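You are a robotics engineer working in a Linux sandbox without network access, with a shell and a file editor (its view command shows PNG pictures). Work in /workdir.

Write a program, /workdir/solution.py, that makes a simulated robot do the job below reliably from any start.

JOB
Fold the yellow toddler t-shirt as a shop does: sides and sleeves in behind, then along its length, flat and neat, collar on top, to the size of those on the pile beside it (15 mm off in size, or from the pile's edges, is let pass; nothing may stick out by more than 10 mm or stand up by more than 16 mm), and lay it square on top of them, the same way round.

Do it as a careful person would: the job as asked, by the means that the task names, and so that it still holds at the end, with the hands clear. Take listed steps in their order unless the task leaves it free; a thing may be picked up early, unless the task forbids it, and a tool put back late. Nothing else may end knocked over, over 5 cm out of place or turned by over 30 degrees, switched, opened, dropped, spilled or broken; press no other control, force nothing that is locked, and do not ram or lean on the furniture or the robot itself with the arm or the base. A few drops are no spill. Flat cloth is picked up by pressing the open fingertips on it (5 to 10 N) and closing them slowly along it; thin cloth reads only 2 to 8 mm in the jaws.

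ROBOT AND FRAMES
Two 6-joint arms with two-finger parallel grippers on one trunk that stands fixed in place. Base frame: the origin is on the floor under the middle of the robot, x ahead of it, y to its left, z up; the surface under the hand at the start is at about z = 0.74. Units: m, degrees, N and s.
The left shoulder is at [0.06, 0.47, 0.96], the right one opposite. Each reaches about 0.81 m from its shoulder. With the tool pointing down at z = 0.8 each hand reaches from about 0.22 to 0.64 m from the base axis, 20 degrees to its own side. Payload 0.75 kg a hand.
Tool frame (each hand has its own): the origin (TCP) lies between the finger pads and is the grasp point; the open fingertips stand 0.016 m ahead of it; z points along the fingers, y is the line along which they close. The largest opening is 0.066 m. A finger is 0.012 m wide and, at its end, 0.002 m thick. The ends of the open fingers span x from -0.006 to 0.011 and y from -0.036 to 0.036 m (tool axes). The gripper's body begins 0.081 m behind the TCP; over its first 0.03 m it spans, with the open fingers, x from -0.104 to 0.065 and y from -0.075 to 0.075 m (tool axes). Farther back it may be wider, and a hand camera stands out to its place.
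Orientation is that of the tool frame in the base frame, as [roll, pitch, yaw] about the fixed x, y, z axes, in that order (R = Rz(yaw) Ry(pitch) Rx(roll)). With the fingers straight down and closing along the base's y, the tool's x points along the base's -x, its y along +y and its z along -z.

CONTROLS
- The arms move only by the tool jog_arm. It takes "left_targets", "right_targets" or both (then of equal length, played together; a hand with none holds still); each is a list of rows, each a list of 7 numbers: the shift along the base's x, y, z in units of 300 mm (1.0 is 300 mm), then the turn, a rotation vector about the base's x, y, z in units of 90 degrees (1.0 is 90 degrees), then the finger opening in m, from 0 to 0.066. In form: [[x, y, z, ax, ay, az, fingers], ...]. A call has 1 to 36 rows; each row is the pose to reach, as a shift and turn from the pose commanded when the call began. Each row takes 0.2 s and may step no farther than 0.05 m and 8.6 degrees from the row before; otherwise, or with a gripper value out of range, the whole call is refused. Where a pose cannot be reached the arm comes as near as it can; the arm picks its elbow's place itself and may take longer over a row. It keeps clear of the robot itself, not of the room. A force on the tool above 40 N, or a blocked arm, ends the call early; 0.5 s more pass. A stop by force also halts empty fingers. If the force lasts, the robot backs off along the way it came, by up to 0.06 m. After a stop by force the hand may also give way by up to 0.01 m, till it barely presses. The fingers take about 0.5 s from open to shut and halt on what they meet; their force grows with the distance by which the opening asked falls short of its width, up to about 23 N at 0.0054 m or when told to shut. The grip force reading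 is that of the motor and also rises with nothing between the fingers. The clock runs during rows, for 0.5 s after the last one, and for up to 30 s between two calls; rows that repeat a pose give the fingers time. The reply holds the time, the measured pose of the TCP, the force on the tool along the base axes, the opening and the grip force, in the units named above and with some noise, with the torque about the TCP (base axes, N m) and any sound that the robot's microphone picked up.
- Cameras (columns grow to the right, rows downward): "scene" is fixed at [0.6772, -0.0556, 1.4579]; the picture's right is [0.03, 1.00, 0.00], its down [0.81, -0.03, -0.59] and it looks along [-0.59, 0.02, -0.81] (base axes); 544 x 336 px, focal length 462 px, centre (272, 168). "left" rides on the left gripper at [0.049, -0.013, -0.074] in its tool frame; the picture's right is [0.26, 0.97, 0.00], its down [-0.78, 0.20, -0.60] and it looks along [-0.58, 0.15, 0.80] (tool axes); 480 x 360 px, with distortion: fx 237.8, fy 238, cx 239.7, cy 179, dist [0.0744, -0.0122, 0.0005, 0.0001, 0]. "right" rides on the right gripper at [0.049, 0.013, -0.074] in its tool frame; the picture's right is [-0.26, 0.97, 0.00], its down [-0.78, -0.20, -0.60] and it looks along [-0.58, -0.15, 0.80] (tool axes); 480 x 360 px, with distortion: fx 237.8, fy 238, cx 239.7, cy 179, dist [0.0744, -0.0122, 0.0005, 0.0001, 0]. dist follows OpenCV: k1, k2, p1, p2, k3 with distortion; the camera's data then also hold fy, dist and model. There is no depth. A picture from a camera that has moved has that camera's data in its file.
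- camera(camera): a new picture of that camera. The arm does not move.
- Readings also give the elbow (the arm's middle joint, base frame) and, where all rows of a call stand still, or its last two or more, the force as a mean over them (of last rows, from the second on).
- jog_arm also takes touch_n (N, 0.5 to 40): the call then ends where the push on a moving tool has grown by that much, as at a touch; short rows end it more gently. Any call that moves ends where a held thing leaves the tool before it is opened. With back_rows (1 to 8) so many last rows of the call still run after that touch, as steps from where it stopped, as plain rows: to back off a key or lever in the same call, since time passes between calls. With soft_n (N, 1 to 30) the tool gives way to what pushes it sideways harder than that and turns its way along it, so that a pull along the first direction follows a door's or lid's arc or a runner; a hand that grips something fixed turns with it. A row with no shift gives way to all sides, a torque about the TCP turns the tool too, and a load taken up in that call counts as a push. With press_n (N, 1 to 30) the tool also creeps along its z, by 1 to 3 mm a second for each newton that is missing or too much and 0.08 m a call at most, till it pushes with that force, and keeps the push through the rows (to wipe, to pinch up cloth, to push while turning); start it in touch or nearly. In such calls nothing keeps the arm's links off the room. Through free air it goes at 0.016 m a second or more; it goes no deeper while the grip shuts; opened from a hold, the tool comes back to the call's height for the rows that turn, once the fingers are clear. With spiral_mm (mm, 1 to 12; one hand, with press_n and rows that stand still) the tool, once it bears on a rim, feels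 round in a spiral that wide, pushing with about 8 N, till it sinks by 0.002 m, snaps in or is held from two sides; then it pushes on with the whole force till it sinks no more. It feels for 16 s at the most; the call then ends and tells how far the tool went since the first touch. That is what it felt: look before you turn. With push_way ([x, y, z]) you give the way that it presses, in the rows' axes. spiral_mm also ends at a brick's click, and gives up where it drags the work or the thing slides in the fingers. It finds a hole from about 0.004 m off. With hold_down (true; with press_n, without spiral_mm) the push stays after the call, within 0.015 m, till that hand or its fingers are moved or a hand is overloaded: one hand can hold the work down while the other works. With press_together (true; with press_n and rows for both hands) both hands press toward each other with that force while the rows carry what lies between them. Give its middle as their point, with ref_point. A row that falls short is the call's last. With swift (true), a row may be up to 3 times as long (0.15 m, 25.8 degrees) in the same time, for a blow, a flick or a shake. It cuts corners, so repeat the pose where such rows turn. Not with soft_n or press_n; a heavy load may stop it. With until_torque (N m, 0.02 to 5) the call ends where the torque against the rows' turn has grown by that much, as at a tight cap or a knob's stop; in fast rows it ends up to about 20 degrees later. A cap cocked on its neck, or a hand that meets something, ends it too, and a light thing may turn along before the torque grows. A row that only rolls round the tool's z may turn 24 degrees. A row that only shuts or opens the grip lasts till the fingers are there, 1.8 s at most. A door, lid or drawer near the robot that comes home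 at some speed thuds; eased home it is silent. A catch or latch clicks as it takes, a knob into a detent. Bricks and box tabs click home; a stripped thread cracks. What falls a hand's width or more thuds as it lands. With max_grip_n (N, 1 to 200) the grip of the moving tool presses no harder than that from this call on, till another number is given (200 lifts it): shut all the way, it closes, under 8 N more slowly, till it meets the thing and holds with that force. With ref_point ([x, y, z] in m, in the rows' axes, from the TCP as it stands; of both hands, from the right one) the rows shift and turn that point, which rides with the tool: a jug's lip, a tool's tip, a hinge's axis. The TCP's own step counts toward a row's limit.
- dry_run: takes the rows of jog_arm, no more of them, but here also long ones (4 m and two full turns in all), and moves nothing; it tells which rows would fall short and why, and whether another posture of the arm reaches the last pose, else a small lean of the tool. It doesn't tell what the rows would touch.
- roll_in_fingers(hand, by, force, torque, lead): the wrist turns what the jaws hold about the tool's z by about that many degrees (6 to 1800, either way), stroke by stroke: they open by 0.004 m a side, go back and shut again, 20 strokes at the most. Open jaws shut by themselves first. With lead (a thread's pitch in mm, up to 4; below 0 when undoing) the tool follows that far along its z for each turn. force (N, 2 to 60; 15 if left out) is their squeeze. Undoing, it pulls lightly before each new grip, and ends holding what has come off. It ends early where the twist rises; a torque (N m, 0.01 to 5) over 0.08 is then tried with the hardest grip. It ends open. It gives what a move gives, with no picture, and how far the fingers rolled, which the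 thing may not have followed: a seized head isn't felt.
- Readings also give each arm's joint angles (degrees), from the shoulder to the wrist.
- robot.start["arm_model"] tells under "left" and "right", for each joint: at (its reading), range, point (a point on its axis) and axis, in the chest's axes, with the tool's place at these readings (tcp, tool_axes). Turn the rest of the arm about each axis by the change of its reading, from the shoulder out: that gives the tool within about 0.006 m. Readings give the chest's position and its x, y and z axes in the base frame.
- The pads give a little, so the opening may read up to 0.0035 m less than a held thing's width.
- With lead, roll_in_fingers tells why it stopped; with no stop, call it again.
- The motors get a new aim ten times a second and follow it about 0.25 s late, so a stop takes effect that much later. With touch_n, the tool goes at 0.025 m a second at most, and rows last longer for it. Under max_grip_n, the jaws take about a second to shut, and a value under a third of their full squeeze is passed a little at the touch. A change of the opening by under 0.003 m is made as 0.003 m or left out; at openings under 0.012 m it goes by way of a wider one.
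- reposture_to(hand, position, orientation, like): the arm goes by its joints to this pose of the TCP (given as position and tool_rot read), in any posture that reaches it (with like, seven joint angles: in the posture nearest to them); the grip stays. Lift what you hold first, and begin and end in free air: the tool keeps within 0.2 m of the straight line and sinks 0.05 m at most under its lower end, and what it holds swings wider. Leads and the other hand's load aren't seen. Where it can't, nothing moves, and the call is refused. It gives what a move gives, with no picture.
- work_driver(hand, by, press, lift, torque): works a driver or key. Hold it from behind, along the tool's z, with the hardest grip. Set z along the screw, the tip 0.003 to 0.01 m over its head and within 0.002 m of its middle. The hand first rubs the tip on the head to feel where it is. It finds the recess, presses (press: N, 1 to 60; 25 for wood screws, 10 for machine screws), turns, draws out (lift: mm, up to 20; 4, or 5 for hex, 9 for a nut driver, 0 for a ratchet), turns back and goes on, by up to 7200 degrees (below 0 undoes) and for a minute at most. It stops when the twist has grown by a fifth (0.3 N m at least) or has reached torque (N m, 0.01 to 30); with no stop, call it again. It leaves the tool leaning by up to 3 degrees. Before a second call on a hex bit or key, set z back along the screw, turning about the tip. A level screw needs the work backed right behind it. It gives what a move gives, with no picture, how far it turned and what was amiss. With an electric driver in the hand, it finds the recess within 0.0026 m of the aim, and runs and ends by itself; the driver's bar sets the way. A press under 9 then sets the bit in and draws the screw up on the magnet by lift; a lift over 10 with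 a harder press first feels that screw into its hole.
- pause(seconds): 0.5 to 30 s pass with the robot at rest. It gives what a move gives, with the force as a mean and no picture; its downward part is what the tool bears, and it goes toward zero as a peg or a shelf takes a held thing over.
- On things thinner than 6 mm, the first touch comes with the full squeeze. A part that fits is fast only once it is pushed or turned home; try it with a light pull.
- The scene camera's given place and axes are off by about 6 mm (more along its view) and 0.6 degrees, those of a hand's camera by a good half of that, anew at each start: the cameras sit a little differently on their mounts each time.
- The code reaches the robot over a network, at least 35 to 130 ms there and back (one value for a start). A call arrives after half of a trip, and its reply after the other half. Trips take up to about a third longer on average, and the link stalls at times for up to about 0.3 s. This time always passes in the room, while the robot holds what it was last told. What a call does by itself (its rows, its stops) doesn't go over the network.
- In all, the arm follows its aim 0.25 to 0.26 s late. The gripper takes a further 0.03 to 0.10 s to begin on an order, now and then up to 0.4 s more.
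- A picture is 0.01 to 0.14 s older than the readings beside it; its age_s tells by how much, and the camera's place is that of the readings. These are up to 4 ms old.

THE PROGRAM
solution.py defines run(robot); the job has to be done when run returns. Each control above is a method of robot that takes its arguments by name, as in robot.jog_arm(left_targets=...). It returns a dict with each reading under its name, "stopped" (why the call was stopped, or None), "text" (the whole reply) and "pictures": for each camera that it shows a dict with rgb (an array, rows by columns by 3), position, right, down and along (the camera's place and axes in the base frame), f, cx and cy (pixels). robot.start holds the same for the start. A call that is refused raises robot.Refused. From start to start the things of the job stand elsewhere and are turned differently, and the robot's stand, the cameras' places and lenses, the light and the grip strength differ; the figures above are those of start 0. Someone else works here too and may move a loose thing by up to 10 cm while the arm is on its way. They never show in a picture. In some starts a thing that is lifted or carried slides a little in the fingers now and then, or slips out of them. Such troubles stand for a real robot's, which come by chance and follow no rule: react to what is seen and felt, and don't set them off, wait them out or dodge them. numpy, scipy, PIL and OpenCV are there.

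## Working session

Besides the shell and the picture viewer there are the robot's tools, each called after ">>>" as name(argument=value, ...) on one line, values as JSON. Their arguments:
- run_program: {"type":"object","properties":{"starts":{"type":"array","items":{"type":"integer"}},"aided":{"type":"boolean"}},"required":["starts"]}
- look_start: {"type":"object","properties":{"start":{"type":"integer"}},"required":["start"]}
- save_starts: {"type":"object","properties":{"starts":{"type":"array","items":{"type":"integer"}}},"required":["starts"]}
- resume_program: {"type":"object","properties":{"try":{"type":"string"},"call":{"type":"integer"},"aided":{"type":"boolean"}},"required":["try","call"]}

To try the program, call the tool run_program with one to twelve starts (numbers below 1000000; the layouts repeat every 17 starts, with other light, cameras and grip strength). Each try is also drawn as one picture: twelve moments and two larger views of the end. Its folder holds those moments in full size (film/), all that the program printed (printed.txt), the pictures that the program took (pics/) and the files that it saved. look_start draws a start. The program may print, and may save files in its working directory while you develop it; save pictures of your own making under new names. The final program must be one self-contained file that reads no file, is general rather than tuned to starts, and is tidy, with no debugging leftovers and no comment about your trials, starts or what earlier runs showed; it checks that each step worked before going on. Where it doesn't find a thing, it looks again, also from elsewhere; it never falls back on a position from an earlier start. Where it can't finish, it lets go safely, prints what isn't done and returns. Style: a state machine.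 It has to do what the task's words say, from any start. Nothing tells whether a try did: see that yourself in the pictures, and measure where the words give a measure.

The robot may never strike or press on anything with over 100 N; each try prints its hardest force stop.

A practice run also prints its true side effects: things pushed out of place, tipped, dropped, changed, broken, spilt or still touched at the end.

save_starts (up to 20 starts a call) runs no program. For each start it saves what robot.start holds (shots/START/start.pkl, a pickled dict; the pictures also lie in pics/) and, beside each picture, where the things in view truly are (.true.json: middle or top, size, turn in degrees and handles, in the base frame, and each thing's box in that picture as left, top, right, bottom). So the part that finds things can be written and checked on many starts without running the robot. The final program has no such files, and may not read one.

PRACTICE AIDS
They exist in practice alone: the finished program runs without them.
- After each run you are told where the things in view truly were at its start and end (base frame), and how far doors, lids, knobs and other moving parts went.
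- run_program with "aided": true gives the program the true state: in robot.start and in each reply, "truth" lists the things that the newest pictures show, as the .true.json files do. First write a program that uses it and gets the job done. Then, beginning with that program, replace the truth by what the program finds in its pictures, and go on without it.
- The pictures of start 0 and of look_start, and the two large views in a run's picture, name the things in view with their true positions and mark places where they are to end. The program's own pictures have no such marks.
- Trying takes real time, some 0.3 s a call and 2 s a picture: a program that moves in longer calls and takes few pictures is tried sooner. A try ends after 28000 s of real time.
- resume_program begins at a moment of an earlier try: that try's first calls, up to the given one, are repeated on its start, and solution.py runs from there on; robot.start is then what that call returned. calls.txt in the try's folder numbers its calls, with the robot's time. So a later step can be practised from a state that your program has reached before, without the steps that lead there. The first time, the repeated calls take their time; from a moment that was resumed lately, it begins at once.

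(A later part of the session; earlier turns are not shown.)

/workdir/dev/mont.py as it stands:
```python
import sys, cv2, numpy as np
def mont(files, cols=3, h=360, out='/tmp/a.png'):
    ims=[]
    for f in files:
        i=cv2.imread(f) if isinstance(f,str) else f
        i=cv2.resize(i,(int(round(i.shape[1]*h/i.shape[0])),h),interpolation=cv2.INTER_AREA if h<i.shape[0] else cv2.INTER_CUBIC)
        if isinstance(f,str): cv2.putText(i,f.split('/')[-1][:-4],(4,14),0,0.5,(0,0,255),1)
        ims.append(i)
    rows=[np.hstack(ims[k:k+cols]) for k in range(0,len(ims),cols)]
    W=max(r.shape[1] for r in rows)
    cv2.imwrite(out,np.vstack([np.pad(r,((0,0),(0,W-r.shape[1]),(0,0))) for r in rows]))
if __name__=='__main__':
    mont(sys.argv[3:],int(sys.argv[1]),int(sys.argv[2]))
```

>>> run_program(starts=[205,225,245,265,285,305,308,328,348,368,388,391], aided=true)

```text
start 205: the program ran to its end; ended at 85 s after 82 calls; force stops 0; side effects: none; picture: runs/007_start205/film.png
truly, at the start (base frame, m): yellow toddler t-shirt middle [0.439, -0.004, 0.742], its own corners (two of the hem, then the upper outer ends) [[0.238, -0.16, 0.742], [0.23, 0.141, 0.742], [0.533, 0.229, 0.743], [0.546, -0.231, 0.743]], the middle of its top edge [0.619, 0.001, 0.742], 100% lying open; folded blue t-shirt middle [0.45, -0.418, 0.77], turned -73.0 degrees; folded green t-shirt middle [0.457, -0.419, 0.75], turned -76.0 degrees
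truly, at the end (base frame, m): yellow toddler t-shirt middle [0.477, -0.023, 0.745], its own corners (two of the hem, then the upper outer ends) [[0.286, -0.052, 0.754], [0.275, 0.053, 0.748], [0.569, -0.063, 0.753], [0.558, -0.218, 0.741]], the middle of its top edge [0.658, -0.003, 0.742], 70% lying open; folded blue t-shirt middle [0.45, -0.418, 0.77], turned -73.0 degrees; folded green t-shirt middle [0.457, -0.419, 0.75], turned -76.0 degrees

start 225: the program ran to its end; ended at 84 s after 82 calls; force stops 0; side effects: none; picture: runs/007_start225/film.png
truly, at the start (base frame, m): yellow toddler t-shirt middle [0.423, -0.011, 0.742], its own corners (two of the hem, then the upper outer ends) [[0.243, -0.191, 0.742], [0.198, 0.107, 0.742], [0.488, 0.231, 0.743], [0.557, -0.224, 0.743]], the middle of its top edge [0.601, 0.016, 0.742], 100% lying open; folded blue t-shirt middle [0.375, -0.401, 0.77], turned -79.0 degrees; folded green t-shirt middle [0.382, -0.403, 0.75], turned -82.0 degrees
truly, at the end (base frame, m): yellow toddler t-shirt middle [0.472, -0.002, 0.747], its own corners (two of the hem, then the upper outer ends) [[0.28, -0.033, 0.75], [0.288, 0.053, 0.754], [0.567, -0.038, 0.759], [0.575, 0.032, 0.759]], the middle of its top edge [0.649, -0.006, 0.742], 55% lying open; folded blue t-shirt middle [0.375, -0.401, 0.77], turned -79.0 degrees; folded green t-shirt middle [0.382, -0.403, 0.75], turned -82.0 degrees

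start 245: the program ran to its end; ended at 86 s after 82 calls; force stops 2, the hardest at 42 N; side effects: none; picture: runs/007_start245/film.png
truly, at the start (base frame, m): yellow toddler t-shirt middle [0.411, 0.018, 0.742], its own corners (two of the hem, then the upper outer ends) [[0.202, -0.127, 0.742], [0.21, 0.174, 0.742], [0.518, 0.245, 0.743], [0.506, -0.215, 0.743]], the middle of its top edge [0.591, 0.013, 0.742], 100% lying open; folded blue t-shirt middle [0.337, -0.364, 0.77], turned -73.0 degrees; folded green t-shirt middle [0.345, -0.364, 0.75], turned -75.0 degrees
truly, at the end (base frame, m): yellow toddler t-shirt middle [0.477, 0.01, 0.746], its own corners (two of the hem, then the upper outer ends) [[0.272, -0.048, 0.747], [0.274, 0.094, 0.747], [0.571, -0.032, 0.746], [0.572, 0.033, 0.767]], the middle of its top edge [0.656, 0.006, 0.742], 60% lying open; folded blue t-shirt middle [0.337, -0.364, 0.77], turned -73.0 degrees; folded green t-shirt middle [0.345, -0.364, 0.75], turned -75.0 degrees

start 265: the program ran to its end; ended at 86 s after 82 calls; force stops 0; side effects: none; picture: runs/007_start265/film.png
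truly, at the start (base frame, m): yellow toddler t-shirt middle [0.464, -0.062, 0.742], its own corners (two of the hem, then the upper outer ends) [[0.266, -0.222, 0.742], [0.252, 0.079, 0.742], [0.554, 0.173, 0.743], [0.576, -0.287, 0.743]], the middle of its top edge [0.644, -0.053, 0.742], 100% lying open; folded blue t-shirt middle [0.456, -0.434, 0.77], turned -112.0 degrees; folded green t-shirt middle [0.455, -0.443, 0.75], turned -114.0 degrees
truly, at the end (base frame, m): yellow toddler t-shirt middle [0.478, -0.032, 0.747], its own corners (two of the hem, then the upper outer ends) [[0.283, -0.118, 0.748], [0.304, 0.071, 0.753], [0.578, -0.057, 0.756], [0.574, 0.016, 0.755]], the middle of its top edge [0.654, -0.008, 0.742], 57% lying open; folded blue t-shirt middle [0.456, -0.434, 0.77], turned -112.0 degrees; folded green t-shirt middle [0.455, -0.443, 0.75], turned -114.0 degrees

start 285: the program ran to its end; ended at 91 s after 82 calls; force stops 0; side effects: none; picture: runs/007_start285/film.png
truly, at the start (base frame, m): yellow toddler t-shirt middle [0.441, 0.047, 0.742], its own corners (two of the hem, then the upper outer ends) [[0.241, -0.11, 0.742], [0.231, 0.191, 0.742], [0.535, 0.28, 0.743], [0.549, -0.18, 0.743]], the middle of its top edge [0.621, 0.053, 0.742], 100% lying open; folded blue t-shirt middle [0.473, -0.401, 0.77], turned -77.0 degrees; folded green t-shirt middle [0.481, -0.403, 0.75], turned -80.0 degrees
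truly, at the end (base frame, m): yellow toddler t-shirt middle [0.483, -0.005, 0.747], its own corners (two of the hem, then the upper outer ends) [[0.323, -0.121, 0.748], [0.337, 0.118, 0.752], [0.578, -0.066, 0.75], [0.576, 0.036, 0.761]], the middle of its top edge [0.659, -0.008, 0.742], 55% lying open; folded blue t-shirt middle [0.473, -0.401, 0.77], turned -77.0 degrees; folded green t-shirt middle [0.481, -0.403, 0.75], turned -80.0 degrees

start 305: the program ran to its end; ended at 35 s after 42 calls; force stops 0; side effects: none; picture: runs/007_start305/film.png
truly, at the start (base frame, m): yellow toddler t-shirt middle [0.472, -0.039, 0.742], its own corners (two of the hem, then the upper outer ends) [[0.272, -0.196, 0.742], [0.262, 0.104, 0.743], [0.565, 0.195, 0.743], [0.581, -0.265, 0.743]], the middle of its top edge [0.652, -0.033, 0.742], 100% lying open; folded blue t-shirt middle [0.413, -0.443, 0.77], turned -100.0 degrees; folded green t-shirt middle [0.416, -0.451, 0.75], turned -103.0 degrees
truly, at the end (base frame, m): yellow toddler t-shirt middle [0.484, -0.027, 0.742], its own corners (two of the hem, then the upper outer ends) [[0.293, -0.193, 0.742], [0.269, 0.107, 0.742], [0.569, 0.21, 0.742], [0.6, -0.248, 0.741]], the middle of its top edge [0.662, -0.014, 0.742], 100% lying open; folded blue t-shirt middle [0.413, -0.443, 0.77], turned -100.0 degrees; folded green t-shirt middle [0.416, -0.451, 0.75], turned -103.0 degrees

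start 308: the program ran to its end; ended at 39 s after 42 calls; force stops 0; side effects: none; picture: runs/007_start308/film.png
truly, at the start (base frame, m): yellow toddler t-shirt middle [0.39, -0.081, 0.742], its own corners (two of the hem, then the upper outer ends) [[0.179, -0.224, 0.742], [0.191, 0.077, 0.742], [0.5, 0.145, 0.743], [0.482, -0.315, 0.743]], the middle of its top edge [0.57, -0.088, 0.742], 100% lying open
truly, at the end (base frame, m): yellow toddler t-shirt middle [0.48, -0.03, 0.744], its own corners (two of the hem, then the upper outer ends) [[0.283, -0.165, 0.742], [0.275, 0.045, 0.748], [0.569, -0.035, 0.761], [0.591, -0.227, 0.741]], the middle of its top edge [0.658, 0.003, 0.742], 81% lying open; folded blue t-shirt middle [0.399, -0.503, 0.77], turned -109.0 degrees

start 328: the program ran to its end; ended at 46 s after 41 calls; force stops 0; side effects: none; picture: runs/007_start328/film.png
truly, at the start (base frame, m): yellow toddler t-shirt middle [0.424, -0.089, 0.742], its own corners (two of the hem, then the upper outer ends) [[0.198, -0.207, 0.742], [0.244, 0.091, 0.742], [0.558, 0.124, 0.743], [0.489, -0.332, 0.743]], the middle of its top edge [0.602, -0.116, 0.742], 100% lying open; folded blue t-shirt middle [0.434, -0.456, 0.77], turned -96.0 degrees; folded green t-shirt middle [0.438, -0.463, 0.75], turned -98.0 degrees
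truly, at the end (base frame, m): yellow toddler t-shirt middle [0.483, -0.007, 0.745], its own corners (two of the hem, then the upper outer ends) [[0.286, -0.145, 0.742], [0.325, 0.139, 0.742], [0.601, -0.024, 0.755], [0.594, -0.197, 0.741]], the middle of its top edge [0.655, 0.036, 0.742], 79% lying open; folded blue t-shirt middle [0.434, -0.456, 0.77], turned -96.0 degrees; folded green t-shirt middle [0.438, -0.463, 0.75], turned -98.0 degrees

start 348: the program ran to its end; ended at 60 s after 54 calls; force stops 0; side effects: none; picture: runs/007_start348/film.png
truly, at the start (base frame, m): yellow toddler t-shirt middle [0.421, 0.048, 0.742], its own corners (two of the hem, then the upper outer ends) [[0.266, -0.153, 0.742], [0.182, 0.136, 0.743], [0.453, 0.298, 0.743], [0.582, -0.145, 0.743]], the middle of its top edge [0.594, 0.099, 0.742], 100% lying open; folded blue t-shirt middle [0.298, -0.39, 0.77], turned -118.0 degrees; folded green t-shirt middle [0.295, -0.398, 0.75], turned -121.0 degrees
truly, at the end (base frame, m): yellow toddler t-shirt middle [0.478, -0.015, 0.744], its own corners (two of the hem, then the upper outer ends) [[0.271, -0.13, 0.742], [0.28, 0.066, 0.748], [0.572, -0.042, 0.759], [0.573, -0.218, 0.742]], the middle of its top edge [0.656, 0.007, 0.742], 78% lying open; folded blue t-shirt middle [0.298, -0.39, 0.77], turned -118.0 degrees; folded green t-shirt middle [0.295, -0.398, 0.75], turned -121.0 degrees

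start 368: the program ran to its end; ended at 43 s after 42 calls; force stops 0; side effects: none; picture: runs/007_start368/film.png
truly, at the start (base frame, m): yellow toddler t-shirt middle [0.486, -0.068, 0.742], its own corners (two of the hem, then the upper outer ends) [[0.288, -0.227, 0.742], [0.274, 0.074, 0.743], [0.577, 0.167, 0.743], [0.597, -0.293, 0.743]], the middle of its top edge [0.666, -0.06, 0.742], 100% lying open; folded blue t-shirt middle [0.48, -0.498, 0.77], turned -118.0 degrees
truly, at the end (base frame, m): yellow toddler t-shirt middle [0.496, -0.003, 0.746], its own corners (two of the hem, then the upper outer ends) [[0.345, -0.177, 0.742], [0.314, 0.091, 0.752], [0.592, -0.005, 0.763], [0.603, -0.158, 0.742]], the middle of its top edge [0.661, 0.071, 0.742], 71% lying open; folded blue t-shirt middle [0.48, -0.498, 0.77], turned -118.0 degrees; folded green t-shirt middle [0.478, -0.506, 0.75], turned -120.0 degrees

start 388: the program ran to its end; ended at 64 s after 54 calls; force stops 0; side effects: none; picture: runs/007_start388/film.png
truly, at the start (base frame, m): yellow toddler t-shirt middle [0.496, 0.034, 0.742], its own corners (two of the hem, then the upper outer ends) [[0.255, -0.047, 0.742], [0.348, 0.24, 0.742], [0.664, 0.222, 0.743], [0.522, -0.217, 0.743]], the middle of its top edge [0.668, -0.022, 0.742], 100% lying open
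truly, at the end (base frame, m): yellow toddler t-shirt middle [0.503, 0.054, 0.745], its own corners (two of the hem, then the upper outer ends) [[0.284, -0.028, 0.753], [0.334, 0.22, 0.742], [0.63, 0.231, 0.741], [0.6, 0.043, 0.758]], the middle of its top edge [0.671, 0.0, 0.742], 79% lying open; folded blue t-shirt middle [0.518, -0.357, 0.77], turned -91.0 degrees; folded green t-shirt middle [0.524, -0.364, 0.75], turned -93.0 degrees

start 391: the program ran to its end; ended at 86 s after 82 calls; force stops 0; side effects: none; picture: runs/007_start391/film.png
truly, at the start (base frame, m): yellow toddler t-shirt middle [0.416, 0.019, 0.742], its own corners (two of the hem, then the upper outer ends) [[0.245, -0.169, 0.742], [0.185, 0.126, 0.743], [0.469, 0.265, 0.743], [0.56, -0.187, 0.743]], the middle of its top edge [0.592, 0.055, 0.742], 100% lying open; folded blue t-shirt middle [0.438, -0.461, 0.77], turned -94.0 degrees; folded green t-shirt middle [0.443, -0.468, 0.75], turned -96.0 degrees
truly, at the end (base frame, m): yellow toddler t-shirt middle [0.481, -0.012, 0.745], its own corners (two of the hem, then the upper outer ends) [[0.279, -0.137, 0.742], [0.283, 0.065, 0.749], [0.576, -0.039, 0.762], [0.552, -0.04, 0.755]], the middle of its top edge [0.661, 0.001, 0.742], 72% lying open; folded blue t-shirt middle [0.438, -0.461, 0.77], turned -94.0 degrees; folded green t-shirt middle [0.443, -0.468, 0.75], turned -96.0 degrees
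```

```bash
cd /workdir/runs; for d in 007_*; do echo "== $d var $(( (${d#007_start} / 17) % 12 ))"; grep -E "FIT|PINCH|IK|shift" $d/log.txt | cut -c1-190; grep TRUTH $d/log.txt | tail -1 | cut -c1-300; done
```

```text
== 007_start205 var 0
    FIT survey err [-5.6  1.9] 0.2 [ 0.3 -0.1 -0.3 -1.   1.4  1.6] [ 1.1 -1.8 -2.4] [ 0.2 -0.2 -0.1  0.7  1.8  1.2] [-2.5  1.1 -1.6]
    FIT relook err [-5.   2.4] -0.6 [ 0.2 -0.  -0.3 -1.1  1.2  1.4] [ 0.6 -1.4 -3. ] [-0.  -0.1 -0.2  0.6  1.7  1.2] [-2.8  0.9 -1.8]
    PINCH hem {'left': 0.0}
    sleeve shift [0. 0. 0.]
    PINCH sleeve {'left': 0.0022}
    PINCH hem {'right': 0.0021}
    sleeve shift [-0.021  0.007  0.   ]
    PINCH sleeve {'right': 0.0}
    TRUTH [[0.286, -0.052, 0.754], [0.275, 0.053, 0.748], [0.569, -0.063, 0.753], [0.558, -0.218, 0.741]] neck [0.658, -0.003, 0.742] top 0.765 c [0.477, -0.023, 0.745] box [[0.278, 0.093, 0.752], [0.276, -0.092, 0.752], [0.558, -0.218, 0.741], [0.655, 0.072, 0.747]]
== 007_start225 var 1
    FIT survey err [-2.4  1.8] 0.5 [ 0.4  0.1 -0.3 -2.3  2.4 -0.1] [ 0.3 -3.3 -4. ] [ 0.1 -0.5 -0.3  1.6 -0.3 -1.8] [ 2.4  1.1 -2.4]
    FIT relook err [-0.4  1.8] 0.5 [ 0.2  0.2 -0.3 -2.4  2.2 -0.2] [-0.1 -3.1 -4.9] [-0.1 -0.4 -0.4  1.6 -0.4 -1.9] [ 1.8  0.9 -2.3]
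    PINCH hem {'left': 0.0042}
    sleeve shift [-0.024 -0.004 -0.   ]
    PINCH sleeve {'left': 0.0024}
    PINCH hem {'right': 0.0024}
    sleeve shift [-0.024  0.008  0.   ]
    PINCH sleeve {'right': 0.0021}
    TRUTH [[0.28, -0.033, 0.75], [0.288, 0.053, 0.754], [0.567, -0.038, 0.759], [0.575, 0.032, 0.759]] neck [0.649, -0.006, 0.742] top 0.774 c [0.472, -0.002, 0.747] box [[0.272, 0.083, 0.758], [0.268, -0.081, 0.746], [0.63, -0.098, 0.749], [0.648, 0.072, 0.744]]
== 007_start245 var 2
    FIT survey err [-3.2 -3.5] -0.1 [-0.4 -0.3 -0.2  2.8  1.4 -0.2] [ 3.7 -2.  -4.1] [-0.5 -0.4 -0.1  1.   0.9  1.5] [-0.3 -2.8 -1.9]
    FIT relook err [-2.8 -3.8] 0.4 [-0.7 -0.3 -0.3  2.7  1.3 -0.3] [ 3.2 -2.2 -4.2] [-0.6 -0.3 -0.2  1.   0.8  1.5] [-0.5 -3.1 -2.2]
    PINCH hem {'left': 0.0212}
    sleeve shift [0. 0. 0.]
    PINCH sleeve {'left': 0.0022}
    PINCH hem {'right': 0.0261}
    sleeve shift [0. 0. 0.]
    PINCH sleeve {'right': 0.0007}
    TRUTH [[0.272, -0.048, 0.747], [0.274, 0.094, 0.747], [0.571, -0.032, 0.746], [0.572, 0.033, 0.767]] neck [0.656, 0.006, 0.742] top 0.769 c [0.477, 0.01, 0.746] box [[0.648, 0.092, 0.745], [0.277, 0.116, 0.744], [0.275, -0.086, 0.752], [0.646, -0.081, 0.744]]
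== 007_start265 var 3
    FIT survey err [7.7 3.7] 0.2 [-0.4 -0.7 -0.3 -0.2 -0.5  2.4] [ 1.2  4.6 -0.7] [-0.1 -0.3 -0.3  0.6 -0.1 -4. ] [ 0.9  2.2 -0. ]
    FIT relook err [0.6 5.5] -0.3 [-0.2 -0.6 -0.3 -0.2 -0.6  2.7] [ 1.2  4.7 -0.5] [-0.2 -0.4 -0.2  0.5 -0.  -4.2] [0.6 2.6 1. ]
    PINCH hem {'left': 0.0}
    sleeve shift [0.001 0.    0.   ]
    PINCH sleeve {'left': 0.0024}
    PINCH hem {'right': 0.0}
    sleeve shift [ 0.001 -0.002 -0.   ]
    PINCH sleeve {'right': 0.0021}
    TRUTH [[0.283, -0.118, 0.748], [0.304, 0.071, 0.753], [0.578, -0.057, 0.756], [0.574, 0.016, 0.755]] neck [0.654, -0.008, 0.742] top 0.765 c [0.478, -0.032, 0.747] box [[0.64, 0.068, 0.743], [0.273, 0.036, 0.746], [0.29, -0.153, 0.751], [0.654, -0.096, 0.743]]
== 007_start285 var 4
    FIT survey err [-8.4  0.1] 0.3 [-0.8 -0.2 -0.1  1.3  4.   0.3] [-1.9 -0.1 -2.5] [ 0.4 -0.2  0.   0.1  0.4 -1.9] [-3.6  1.4 -0.1]
    FIT relook err [-10.    0.2] 0.5 [-0.9 -0.2 -0.1  1.3  4.   0.3] [-2.  -0.1 -2.3] [ 0.5 -0.2  0.   0.1  0.3 -1.8] [-3.8  1.3 -0. ]
    PINCH hem {'left': 0.0031}
    sleeve shift [-0.044 -0.022  0.   ]
    PINCH sleeve {'left': 0.0024}
    PINCH hem {'right': 0.0024}
    sleeve shift [-0.042  0.02  -0.   ]
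    PINCH sleeve {'right': 0.0026}
    TRUTH [[0.323, -0.121, 0.748], [0.337, 0.118, 0.752], [0.578, -0.066, 0.75], [0.576, 0.036, 0.761]] neck [0.659, -0.008, 0.742] top 0.77 c [0.483, -0.005, 0.747] box [[0.653, 0.069, 0.746], [0.284, 0.085, 0.743], [0.295, -0.094, 0.756], [0.646, -0.094, 0.745]]
== 007_start305 var 5
    FIT survey err [-0.4  5.5] 0.9 [ 0.1 -0.3  0.1 -2.9  2.2  0.9] [ 1.1  2.1 -0.2] [-0.2 -0.8 -0.3  3.6  1.3 -2.2] [ 2.4  0.9 -0.8]
    FIT relook err [-4.5  6.9] 0.5 [ 0.2 -0.2  0.1 -2.9  2.2  1.1] [1.3 2.3 0. ] [-0.3 -0.8 -0.3  3.6  1.4 -2.3] [ 2.5  1.3 -0.2]
   IK miss right 0.0069 [ 84.  70.  40. -50.  71.  96.]
   IK miss right 0.0175 [ 84.  70.  40. -50.  70.  96.]
   IK miss right 0.0175 [ 84.  70.  40. -50.  70.  96.]
   IK miss right 0.0175 [ 84.  70.  40. -50.  70.  96.]
   IK miss right 0.0175 [ 84.  70.  40. -50.  70.  96.]
   IK miss right 0.0096 [ 84.  70.  41. -51.  70.  97.]
    PINCH both {'left': 0.0348, 'right': 0.0304}
    TRUTH [[0.293, -0.193, 0.742], [0.269, 0.107, 0.742], [0.569, 0.21, 0.742], [0.6, -0.248, 0.741]] neck [0.662, -0.014, 0.742] top 0.748 c [0.484, -0.027, 0.742] box [[0.569, 0.21, 0.742], [0.269, 0.107, 0.742], [0.293, -0.193, 0.742], [0.6, -0.248, 0.741]]
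== 007_start308 var 6
    FIT survey err [-2.2  1.5] 0.3 [-1.1 -0.3  0.   2.1  1.1  0.7] [-1.9  0.7 -1.5] [-0.   0.2  0.1  1.7 -1.2 -0.2] [-1.1  0.   3.3]
    FIT relook err [-2.1  2.1] 0.5 [-1.2 -0.3 -0.   2.   1.   0.8] [-2.1  1.  -1.2] [-0.1  0.1  0.1  1.7 -1.3 -0.4] [-1.4 -0.1  3.9]
    PINCH both {'left': 0.0015, 'right': 0.0}
    TRUTH [[0.283, -0.165, 0.742], [0.275, 0.045, 0.748], [0.569, -0.035, 0.761], [0.591, -0.227, 0.741]] neck [0.658, 0.003, 0.742] top 0.765 c [0.48, -0.03, 0.744] box [[0.645, 0.086, 0.75], [0.274, 0.078, 0.746], [0.283, -0.165, 0.742], [0.591, -0.227, 0.741]]
== 007_start328 var 7
    FIT survey err [3.8 1.2] -0.1 [-0.3 -0.5 -0.2  0.9 -0.8 -1.9] [ 1.  -1.4 -2. ] [-1.2 -0.2 -0.1  3.7  0.1  2. ] [ 2.2  2.6 -0.3]
    FIT relook err [1.4 0.6] -0.2 [-0.1 -0.4 -0.1  0.8 -1.  -1.6] [ 0.9 -0.8 -1.4] [-1.4 -0.2 -0.1  3.7  0.2  1.9] [ 1.9  2.4 -0. ]
    PINCH sleeve {'left': 0.0023}
    TRUTH [[0.286, -0.145, 0.742], [0.325, 0.139, 0.742], [0.601, -0.024, 0.755], [0.594, -0.197, 0.741]] neck [0.655, 0.036, 0.742] top 0.765 c [0.483, -0.007, 0.745] box [[0.325, 0.139, 0.742], [0.286, -0.145, 0.742], [0.585, -0.206, 0.742], [0.639, 0.121, 0.747]]
== 007_start348 var 8
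    FIT survey err [-4.5  4.1] 0.3 [ 0.3  0.2 -0.5 -2.6  2.  -0.8] [ 1.5 -1.1 -2.1] [ 0.6 -0.4 -0.4  0.9  1.7 -2.5] [-0.2  4.5 -1.6]
    FIT relook err [-6.   3.6] 0.3 [ 0.3  0.1 -0.5 -2.6  2.  -0.9] [ 1.6 -1.5 -2. ] [ 0.4 -0.4 -0.4  0.9  1.7 -2.6] [-0.2  5.  -1.4]
    PINCH sleeve {'left': 0.0022}
    PINCH sleeve {'right': 0.0}
    TRUTH [[0.271, -0.13, 0.742], [0.28, 0.066, 0.748], [0.572, -0.042, 0.759], [0.573, -0.218, 0.742]] neck [0.656, 0.007, 0.742] top 0.764 c [0.478, -0.015, 0.744] box [[0.281, 0.101, 0.746], [0.271, -0.13, 0.742], [0.573, -0.218, 0.742], [0.655, 0.083, 0.743]]
== 007_start368 var 9
    FIT survey err [6.5 3.2] -0.0 [-0.2 -0.4 -0.3 -0.2 -0.8  4.3] [ 0.5  2.  -0.1] [-0.1 -0.6 -0.4  0.6  0.5 -0.5] [ 1.8  2.4 -0.7]
    FIT relook err [-2.3  8.6] -0.5 [-0.1 -0.5 -0.2 -0.2 -0.9  4.5] [0.5 2.  0.6] [-0.1 -0.5 -0.5  0.5  0.5 -0.6] [ 2.1  2.3 -0.7]
    PINCH sleeve {'left': 0.0026}
   IK miss left 0.0112 [43. 70. 38.  6. 28. 48.]
    TRUTH [[0.345, -0.177, 0.742], [0.314, 0.091, 0.752], [0.592, -0.005, 0.763], [0.603, -0.158, 0.742]] neck [0.661, 0.071, 0.742] top 0.766 c [0.496, -0.003, 0.746] box [[0.663, 0.123, 0.742], [0.314, 0.091, 0.752], [0.345, -0.177, 0.742], [0.603, -0.158, 0.742]]
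== 007_start388 var 10
    FIT survey err [ 5.  -3.8] -0.4 [ 1.3 -0.4 -0.1 -1.6 -0.3  2.5] [-1.5  0.1  1.7] [-0.2 -0.2  0.1 -0.8  0.3  2.7] [-3.3 -3.2  0.6]
   IK miss left 0.0041 [ 24.  70.  38.  34.  45. -58.]
   IK miss left 0.0041 [ 24.  70.  38.  34.  45. -58.]
    FIT relook err [-11.2 -16.7] 2.1 [ 1.  -0.4 -0.2 -1.6 -0.2  2. ] [-2.2  0.2  2. ] [-0.2 -0.1  0.1 -0.8  0.1  2.9] [-4.  -3.5  0.6]
    PINCH sleeve {'left': 0.0}
    PINCH sleeve {'right': 0.0011}
   IK miss right 0.0057 [44. 70. 38.  6. 28. 48.]
   IK miss right 0.0057 [44. 70. 38.  6. 28. 48.]
    TRUTH [[0.284, -0.028, 0.753], [0.334, 0.22, 0.742], [0.63, 0.231, 0.741], [0.6, 0.043, 0.758]] neck [0.671, 0.0, 0.742] top 0.771 c [0.503, 0.054, 0.745] box [[0.334, 0.22, 0.742], [0.286, -0.047, 0.753], [0.654, -0.076, 0.744], [0.63, 0.231, 0.741]]
== 007_start391 var 11
    FIT survey err [-8.3  1.8] 0.3 [-0.2 -0.1 -0.2 -0.1  2.   0.4] [-1.6 -1.4 -2.2] [-0.3 -0.3 -0.1  2.   1.7  2.2] [-2.3  1.1 -1.3]
    FIT relook err [-6.9  2.8] 0.2 [-0.3 -0.1 -0.2 -0.2  1.9  0.2] [-1.8 -1.4 -2.3] [-0.4 -0.2 -0.2  1.9  1.6  2.3] [-2.6  1.2 -1.2]
    PINCH hem {'left': 0.0}
    sleeve shift [0. 0. 0.]
    PINCH sleeve {'left': 0.0017}
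    PINCH hem {'right': 0.0}
    sleeve shift [0. 0. 0.]
    PINCH sleeve {'right': 0.002}
    TRUTH [[0.279, -0.137, 0.742], [0.283, 0.065, 0.749], [0.576, -0.039, 0.762], [0.552, -0.04, 0.755]] neck [0.661, 0.001, 0.742] top 0.766 c [0.481, -0.012, 0.745] box [[0.66, 0.079, 0.744], [0.281, 0.099, 0.751], [0.279, -0.137, 0.742], [0.637, -0.115, 0.748]]
```

```bash
cd /workdir/runs/007_start225; ls pics/*.png | tr '\n' ' '; grep -v TRUTH log.txt | cut -c1-200 | sed -n 30,75p; cd pics; python3 ../../../dev/mont.py 4 300 $(ls *.png | tail -n +16 | head -16)
```

```text
pics/000_left.png pics/000_right.png pics/000_scene.png pics/002_left.png pics/003_right.png pics/005_left.png pics/006_right.png pics/009_left.png pics/010_right.png pics/012_left.png pics/013_right.png pics/019_left.png pics/020_right.png pics/022_left.png pics/023_right.png pics/026_scene.png pics/027_right.png pics/030_left.png pics/033_left.png pics/035_left.png pics/036_right.png pics/040_right.png pics/041_scene.png pics/044_left.png pics/047_left.png pics/049_left.png pics/050_right.png pics/054_right.png pics/055_scene.png pics/057_scene.png pics/058_left.png pics/062_right.png pics/064_right.png pics/067_left.png pics/068_right.png pics/071_left.png pics/072_scene.png pics/075_right.png pics/078_right.png pics/080_left.png pics/081_right.png pics/085_left.png pics/086_scene.png pics/088_left.png pics/089_right.png pics/092_left.png pics/093_right.png pics/094_scene.png     FIT relook err [-0.4  1.8] 0.5 [ 0.2  0.2 -0.3 -2.4  2.2 -0.2] [-0.1 -3.1 -4.9] [-0.1 -0.4 -0.4  1.6 -0.4 -1.9] [ 1.8  0.9 -2.3]
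[(72, 72), (58, 58), (101, 102), (91, 92)]
== saved drag at call 21
[22 watch] t=20.4 
    r tip=[0.4343, -0.2025, 0.9889] err=[-5.7, -2.5, 8.9] rerr=[-0.2, -0.4, -0.3] F=[1.0, 0.0, 0.6] o=0.0661 g=0.1 q=[27, 8, 95, 19, 62, -53]
[25 hem hover] t=22.9 
    l tip=[0.287, 0.1626, 0.7671] err=[-5.2, 5.8, 3.3] rerr=[0.1, 0.2, -0.0] F=[0.3, -0.8, 1.1] o=0.0497 g=0.1 q=[52, 24, 116, 7, 36, 47]
[26 hem press] t=24.6 
    l tip=[0.2883, 0.1609, 0.7416] err=[-3.9, 4.1, -1.1] rerr=[0.7, 0.6, 0.0] F=[-3.6, 5.6, 14.5] o=0.05 g=2.0 q=[52, 28, 115, 7, 33, 47]
[28 hem shut] t=27.2 
    l tip=[0.2953, 0.1316, 0.7421] err=[3.7, -0.3, 1.1] rerr=[0.3, -0.1, 0.8] F=[-2.2, 4.1, 10.5] o=0.0042 g=2.6 q=[54, 31, 109, 6, 35, 51]
    PINCH hem {'left': 0.0042}
[30 arc] t=31.0 
    l tip=[0.2933, 0.0708, 0.7521] err=[3.2, -1.1, 0.1] rerr=[0.1, -0.4, 0.4] F=[-1.3, 3.5, 2.0] o=0.0021 g=30.0 q=[59, 36, 96, 5, 43, 56]
[33 open] t=32.1 
    l tip=[0.2935, 0.0699, 0.7522] err=[3.4, -2.1, 0.2] rerr=[-0.1, -0.5, 0.4] F=[-0.6, 1.8, 1.4] o=0.0301 g=0.1 q=[59, 36, 96, 5, 42, 56]
[34 off] t=33.5 
    l tip=[0.2923, 0.0692, 0.8288] err=[2.2, -2.8, -3.2] rerr=[0.1, -0.2, 0.3] F=[-0.6, 0.3, -1.5] o=0.0301 g=0.0 q=[59, 28, 93, 5, 54, 57]
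    sleeve shift [-0.024 -0.004 -0.   ]
[37 sleeve hover] t=36.5 
    l tip=[0.5421, 0.2345, 0.7651] err=[-1.2, 0.5, 1.7] rerr=[-0.0, 0.3, 0.4] F=[-2.4, 0.4, 0.5] o=0.0392 g=0.1 q=[24, 48, 69, 7, 60, 22]
[38 sleeve press] t=38.3 
    l tip=[0.5447, 0.2338, 0.7416] err=[1.4, -0.3, -0.8] rerr=[-0.1, -0.1, -0.1] F=[-1.9, 0.2, 11.6] o=0.0392 g=0.1 q=[24, 51, 69, 7, 57, 21]
[40 sleeve shut] t=40.9 
    l tip=[0.5491, 0.2177, 0.7425] err=[6.3, 3.7, 1.5] rerr=[0.1, -0.5, 0.1] F=[-5.1, 4.2, 11.0] o=0.0024 g=17.1 q=[26, 53, 64, 6, 59, 23]
    PINCH sleeve {'left': 0.0024}
[42 arc] t=44.7 
    l tip=[0.5638, -0.0304, 0.7537] err=[3.1, -2.5, 1.7] rerr=[-0.3, -0.4, -0.6] F=[1.0, -0.6, 2.2] o=0.0024 g=16.6 q=[44, 69, 37, 8, 39, 38]
[45 open] t=45.8 
    l tip=[0.5635, -0.0324, 0.7539] err=[2.8, -4.6, 1.9] rerr=[-0.5, -0.8, -0.7] F=[1.7, -1.5, 5.1] o=0.0301 g=0.1 q=[44, 69, 37, 8, 38, 38]
[46 off] t=47.1 
    l tip=[0.5594, -0.0302, 0.8215] err=[-1.3, -2.4, -10.5] rerr=[0.3, 0.4, -0.6] F=[0.7, -0.8, -0.9] o=0.0304 g=0.0 q=[44, 62, 38, 8, 46, 39]
[49 watch] t=50.0 
    l tip=[0.4434, 0.1969, 0.9758] err=[3.4, -3.1, -4.2] rerr=[-0.4, -0.1, -0.4] F=[3.0, -2.0, 0.8] o=0.0661 g=0.0 q=[27, 10, 94, 24, 58, -56]
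[52 hem hover] t=53.6 
    r tip=[0.2765, -0.1373, 0.7668] err=[-8.5, -4.4, 3.1] rerr=[-0.2, 0.0, -0.0] F=[1.3, -0.7, 0.7] o=0.0497 g=0.0 q=[56, 26, 113, 2, 40, 57]
[53 hem press] t=55.4 
    r tip=[0.2785, -0.1346, 0.7441] err=[-6.4, -1.6, 1.3] rerr=[-0.7, 0.6, 0.5] F=[-4.3, -5.0, 15.2] o=0.0504 g=1.6 q=[56, 30, 111, 2, 38, 56]
[55 hem shut] t=58.0 
    r tip=[0.2892, -0.1073, 0.7445] err=[3.6, 0.7, 3.5] rerr=[-0.1, -0.1, -0.7] F=[-0.9, -6.0, 11.0] o=0.0024 g=29.8 q=[57, 33, 105, 1, 40, 58]
    PINCH hem {'right': 0.0024}
[57 arc] t=61.8 
    r tip=[0.2879, -0.0447, 0.7548] err=[0.8, 3.3, 2.8] rerr=[-0.1, 0.1, -0.4] F=[-1.8, -1.9, 1.2] o=0.0024 g=30.6 q=[61, 39, 90, 1, 49, 63]
[60 open] t=62.9 
    r tip=[0.2885, -0.0435, 0.7549] err=[1.5, 4.5, 2.9] rerr=[0.2, -0.1, -0.3] F=[-1.3, -2.2, 0.7] o=0.0304 g=0.1 q=[61, 39, 90, 1, 48, 63]
[61 off] t=64.2 
```

View /tmp/a.png

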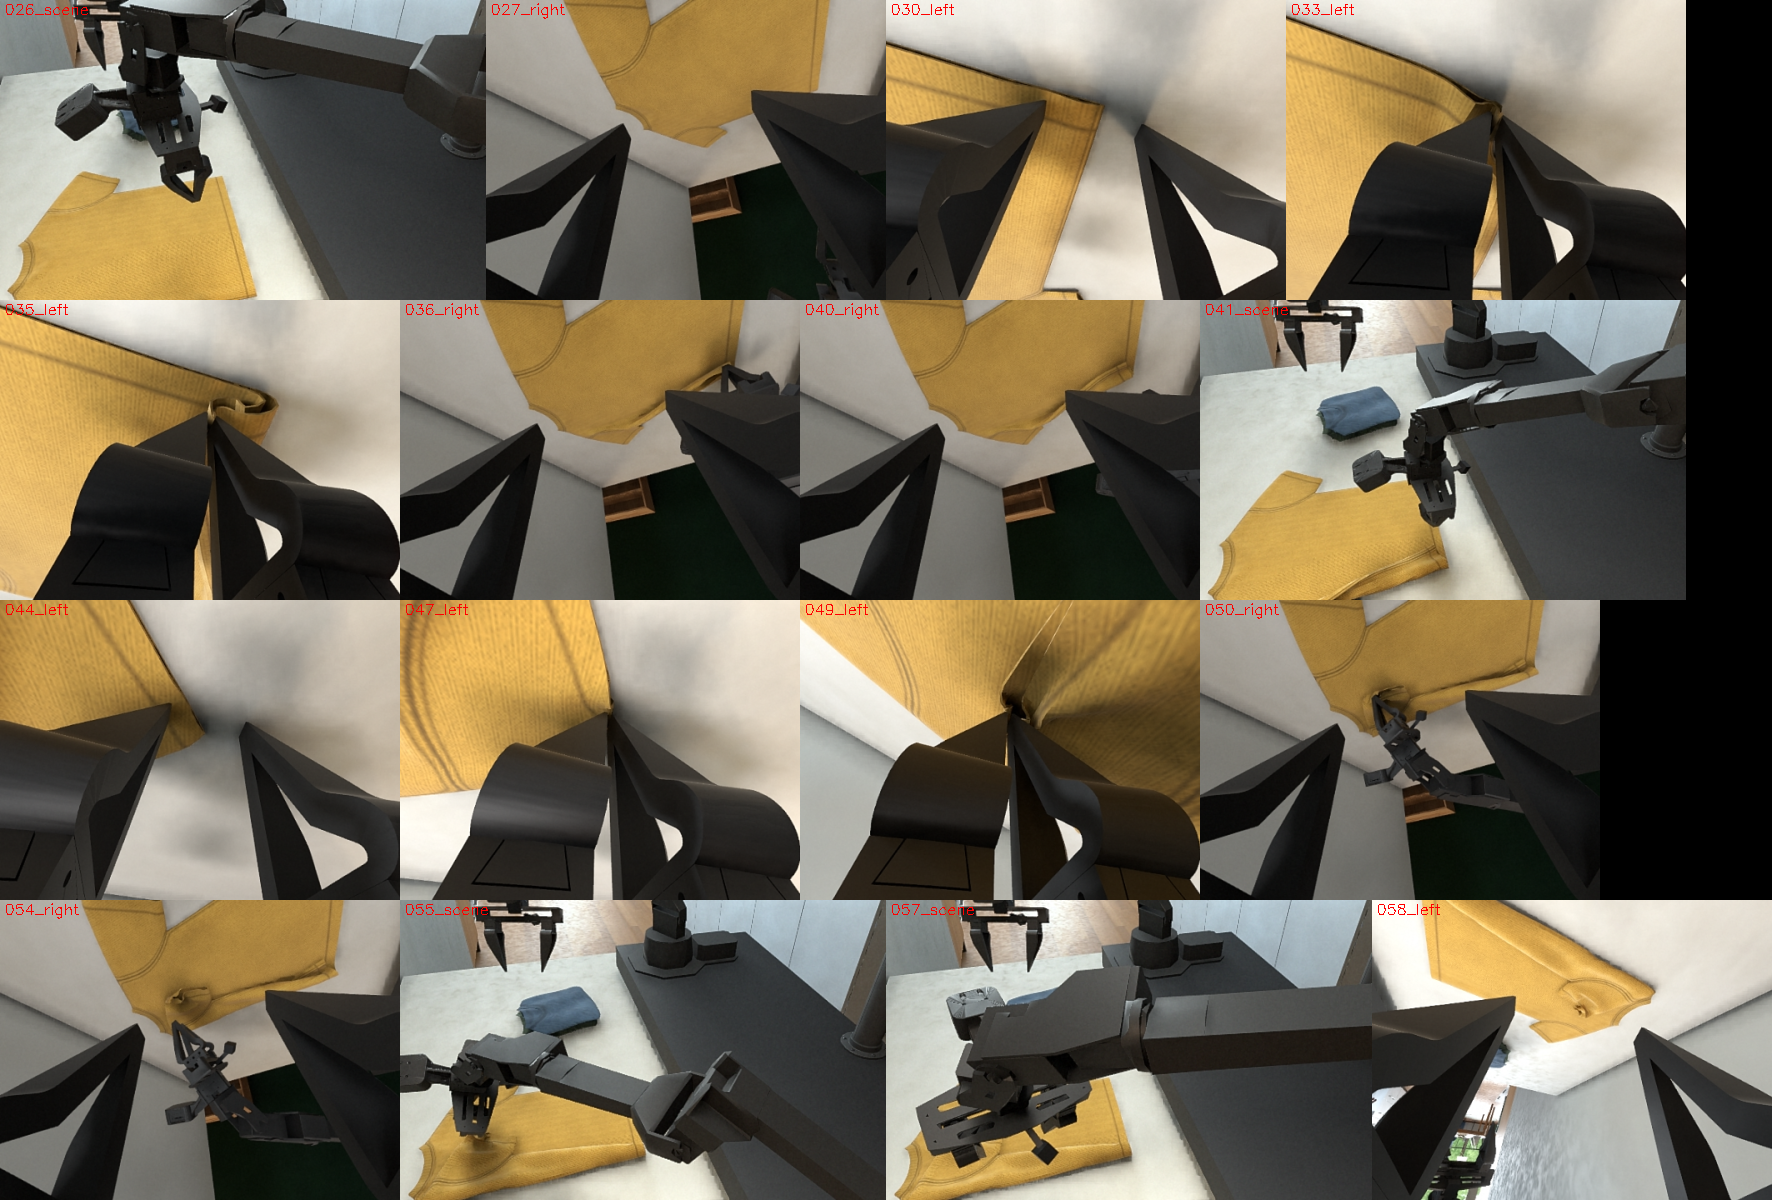

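```bash
cd /workdir/runs; python3 ../dev/mont.py 3 480 007_start225/pics/094_scene.png 007_start225/pics/088_left.png 007_start225/pics/092_left.png; cp /tmp/a.png /tmp/b.png; F=""; for s in 205 265 391 245; do F="$F $(ls 007_start$s/pics/*_left.png | tail -n +8 | head -2) $(ls 007_start$s/pics/*_right.png | tail -n +13 | head -2)"; done; python3 ../dev/mont.py 4 300 $F; for s in 205 265 391 245; do echo $s; grep -A1 -E "hem (hover|press|shut)" 007_start$s/log.txt | grep -v "^--" | cut -c1-230; done
```

```text
205
[25 hem hover] t=23.0 
    l tip=[0.2862, 0.1526, 0.7667] err=[-3.6, 0.1, 4.7] rerr=[-0.0, 0.2, 0.2] F=[0.9, -0.3, 1.7] o=0.0403 g=0.0 q=[54, 26, 111, 1, 42, 52]
[26 hem press] t=24.8 
    l tip=[0.2881, 0.1514, 0.743] err=[-1.7, -1.0, 2.0] rerr=[-0.3, -0.3, -0.0] F=[-1.9, 0.7, 15.6] o=0.04 g=0.1 q=[54, 30, 111, 1, 38, 52]
[28 hem shut] t=27.4 
    l tip=[0.2929, 0.134, 0.7432] err=[3.4, 1.5, 2.2] rerr=[-0.1, -0.0, 0.4] F=[-2.1, 5.8, 12.8] o=0.0 g=25.7 q=[55, 32, 107, 1, 40, 53]
[52 hem hover] t=54.2 
    r tip=[0.2777, -0.1503, 0.7645] err=[-6.5, -2.8, 2.5] rerr=[0.0, 0.2, -0.3] F=[0.1, 0.9, 1.3] o=0.04 g=0.1 q=[56, 26, 112, 0, 40, 56]
[53 hem press] t=56.0 
    r tip=[0.2813, -0.148, 0.7428] err=[-2.9, -0.5, 1.8] rerr=[-0.0, -0.1, -0.1] F=[-2.3, -2.7, 14.6] o=0.0398 g=0.0 q=[56, 30, 111, -1, 38, 55]
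[55 hem shut] t=58.6 
    r tip=[0.2869, -0.1293, 0.7429] err=[2.4, -1.8, 1.9] rerr=[-0.1, -0.0, -0.2] F=[-2.6, -4.7, 14.9] o=0.0021 g=33.0 q=[56, 32, 106, -1, 40, 56]
265
[25 hem hover] t=23.3 
    l tip=[0.3072, 0.106, 0.7669] err=[-4.8, 1.8, 3.5] rerr=[-0.1, 0.4, 0.3] F=[0.1, -0.3, 0.3] o=0.0395 g=0.1 q=[55, 32, 102, 4, 44, 57]
[26 hem press] t=25.1 
    l tip=[0.3079, 0.1059, 0.7471] err=[-4.0, 1.6, 4.7] rerr=[-0.1, 0.2, -0.2] F=[-3.3, 5.7, 21.7] o=0.0403 g=2.4 q=[55, 34, 102, 4, 42, 56]
[28 hem shut] t=27.8 
    l tip=[0.3179, 0.0851, 0.7475] err=[3.6, 0.7, 6.5] rerr=[-0.4, -0.3, 0.3] F=[-2.9, 5.6, 17.2] o=0.0 g=19.2 q=[56, 37, 96, 3, 44, 58]
[52 hem hover] t=54.6 
    r tip=[0.346, -0.1922, 0.7666] err=[-2.5, -2.8, 3.2] rerr=[0.1, -0.1, -0.0] F=[0.8, -0.3, 1.6] o=0.0399 g=0.1 q=[43, 27, 111, 5, 40, 36]
[53 hem press] t=56.4 
    r tip=[0.3434, -0.1926, 0.745] err=[-5.0, -3.3, 2.7] rerr=[-0.4, 0.9, -0.2] F=[-5.6, -5.0, 21.6] o=0.0406 g=1.6 q=[43, 30, 111, 5, 38, 35]
[55 hem shut] t=59.0 
    r tip=[0.3507, -0.1718, 0.7456] err=[4.7, -2.2, 4.6] rerr=[0.3, 0.1, -0.8] F=[-1.9, -5.0, 16.9] o=0.0 g=19.2 q=[44, 32, 107, 5, 39, 38]
391
[25 hem hover] t=24.3 
    l tip=[0.281, 0.1652, 0.7671] err=[-6.2, 2.4, 4.0] rerr=[-0.3, 0.3, 0.2] F=[0.0, -0.7, 1.6] o=0.0299 g=0.1 q=[53, 23, 117, 5, 35, 47]
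[26 hem press] t=26.0 
    l tip=[0.2817, 0.1677, 0.7432] err=[-5.6, 4.8, 1.1] rerr=[0.5, 0.5, -0.3] F=[-4.5, 5.6, 19.8] o=0.0299 g=1.2 q=[53, 27, 117, 5, 32, 46]
[28 hem shut] t=28.7 
    l tip=[0.2892, 0.1504, 0.7439] err=[2.3, 2.5, 2.9] rerr=[0.0, -0.3, -0.0] F=[-3.6, 5.3, 16.6] o=0.0 g=26.0 q=[53, 29, 114, 4, 33, 48]
[52 hem hover] t=55.4 
    r tip=[0.2748, -0.1411, 0.7671] err=[-4.2, -0.2, 4.1] rerr=[0.2, -0.1, -0.1] F=[1.1, 1.5, 0.8] o=0.0296 g=0.0 q=[56, 25, 114, 2, 36, 52]
[53 hem press] t=57.1 
    r tip=[0.275, -0.1447, 0.7431] err=[-4.0, -3.7, 1.1] rerr=[-0.8, 0.6, 0.3] F=[-4.6, -6.6, 19.3] o=0.0299 g=0.6 q=[56, 29, 114, 2, 34, 51]
[55 hem shut] t=59.7 
    r tip=[0.2828, -0.1262, 0.7439] err=[3.3, -0.2, 2.9] rerr=[0.3, 0.1, -0.3] F=[-3.1, -5.1, 16.7] o=0.0 g=25.7 q=[56, 31, 110, 2, 35, 52]
245
[25 hem hover] t=24.2 
    l tip=[0.2874, 0.1587, 0.769] err=[-3.0, 1.4, 4.3] rerr=[0.0, 0.1, 0.3] F=[0.3, -0.9, 0.7] o=0.04 g=0.1 q=[52, 23, 118, 7, 32, 44]
[26 hem press] t=26.0 
    l tip=[0.287, 0.1595, 0.7446] err=[-3.3, 2.1, 0.8] rerr=[0.3, 0.2, -0.2] F=[-2.2, 5.2, 20.1] o=0.0407 g=1.0 q=[52, 27, 118, 7, 29, 42]
[28 hem shut] t=27.5 stopped in row 5 (left hand): the force on the tool passed its limit at 41 N (the readings are from after the stop); the commanded pose is now the measured one
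    l tip=[0.2873, 0.1688, 0.7434] err=[-2.9, 31.2, 2.4] rerr=[2.2, 1.6, 0.8] F=[-2.0, 2.1, 7.7] o=0.0212 g=2.0 q=[51, 27, 118, 6, 32, 43]
[52 hem hover] t=55.5 
    r tip=[0.2819, -0.143, 0.772] err=[-6.0, -0.8, 7.2] rerr=[0.0, 0.1, -0.3] F=[0.4, 0.0, 1.6] o=0.0418 g=0.2 q=[54, 24, 116, 8, 34, 46]
[53 hem press] t=57.3 
    r tip=[0.2817, -0.1459, 0.7467] err=[-6.2, -3.7, 3.0] rerr=[-0.6, 0.6, 0.8] F=[-5.1, -7.1, 26.6] o=0.0405 g=2.8 q=[54, 28, 116, 8, 31, 43]
[55 hem shut] t=58.6 stopped in row 4 (right hand): the force on the tool passed its limit at 42 N (the readings are from after the stop); the commanded pose is now the measured one
    r tip=[0.2821, -0.1531, 0.7452] err=[-6.0, -30.7, 4.2] rerr=[-2.3, 1.5, -0.1] F=[-1.3, -3.0, 5.6] o=0.0261 g=1.2 q=[53, 28, 115, 7, 33, 45]
```

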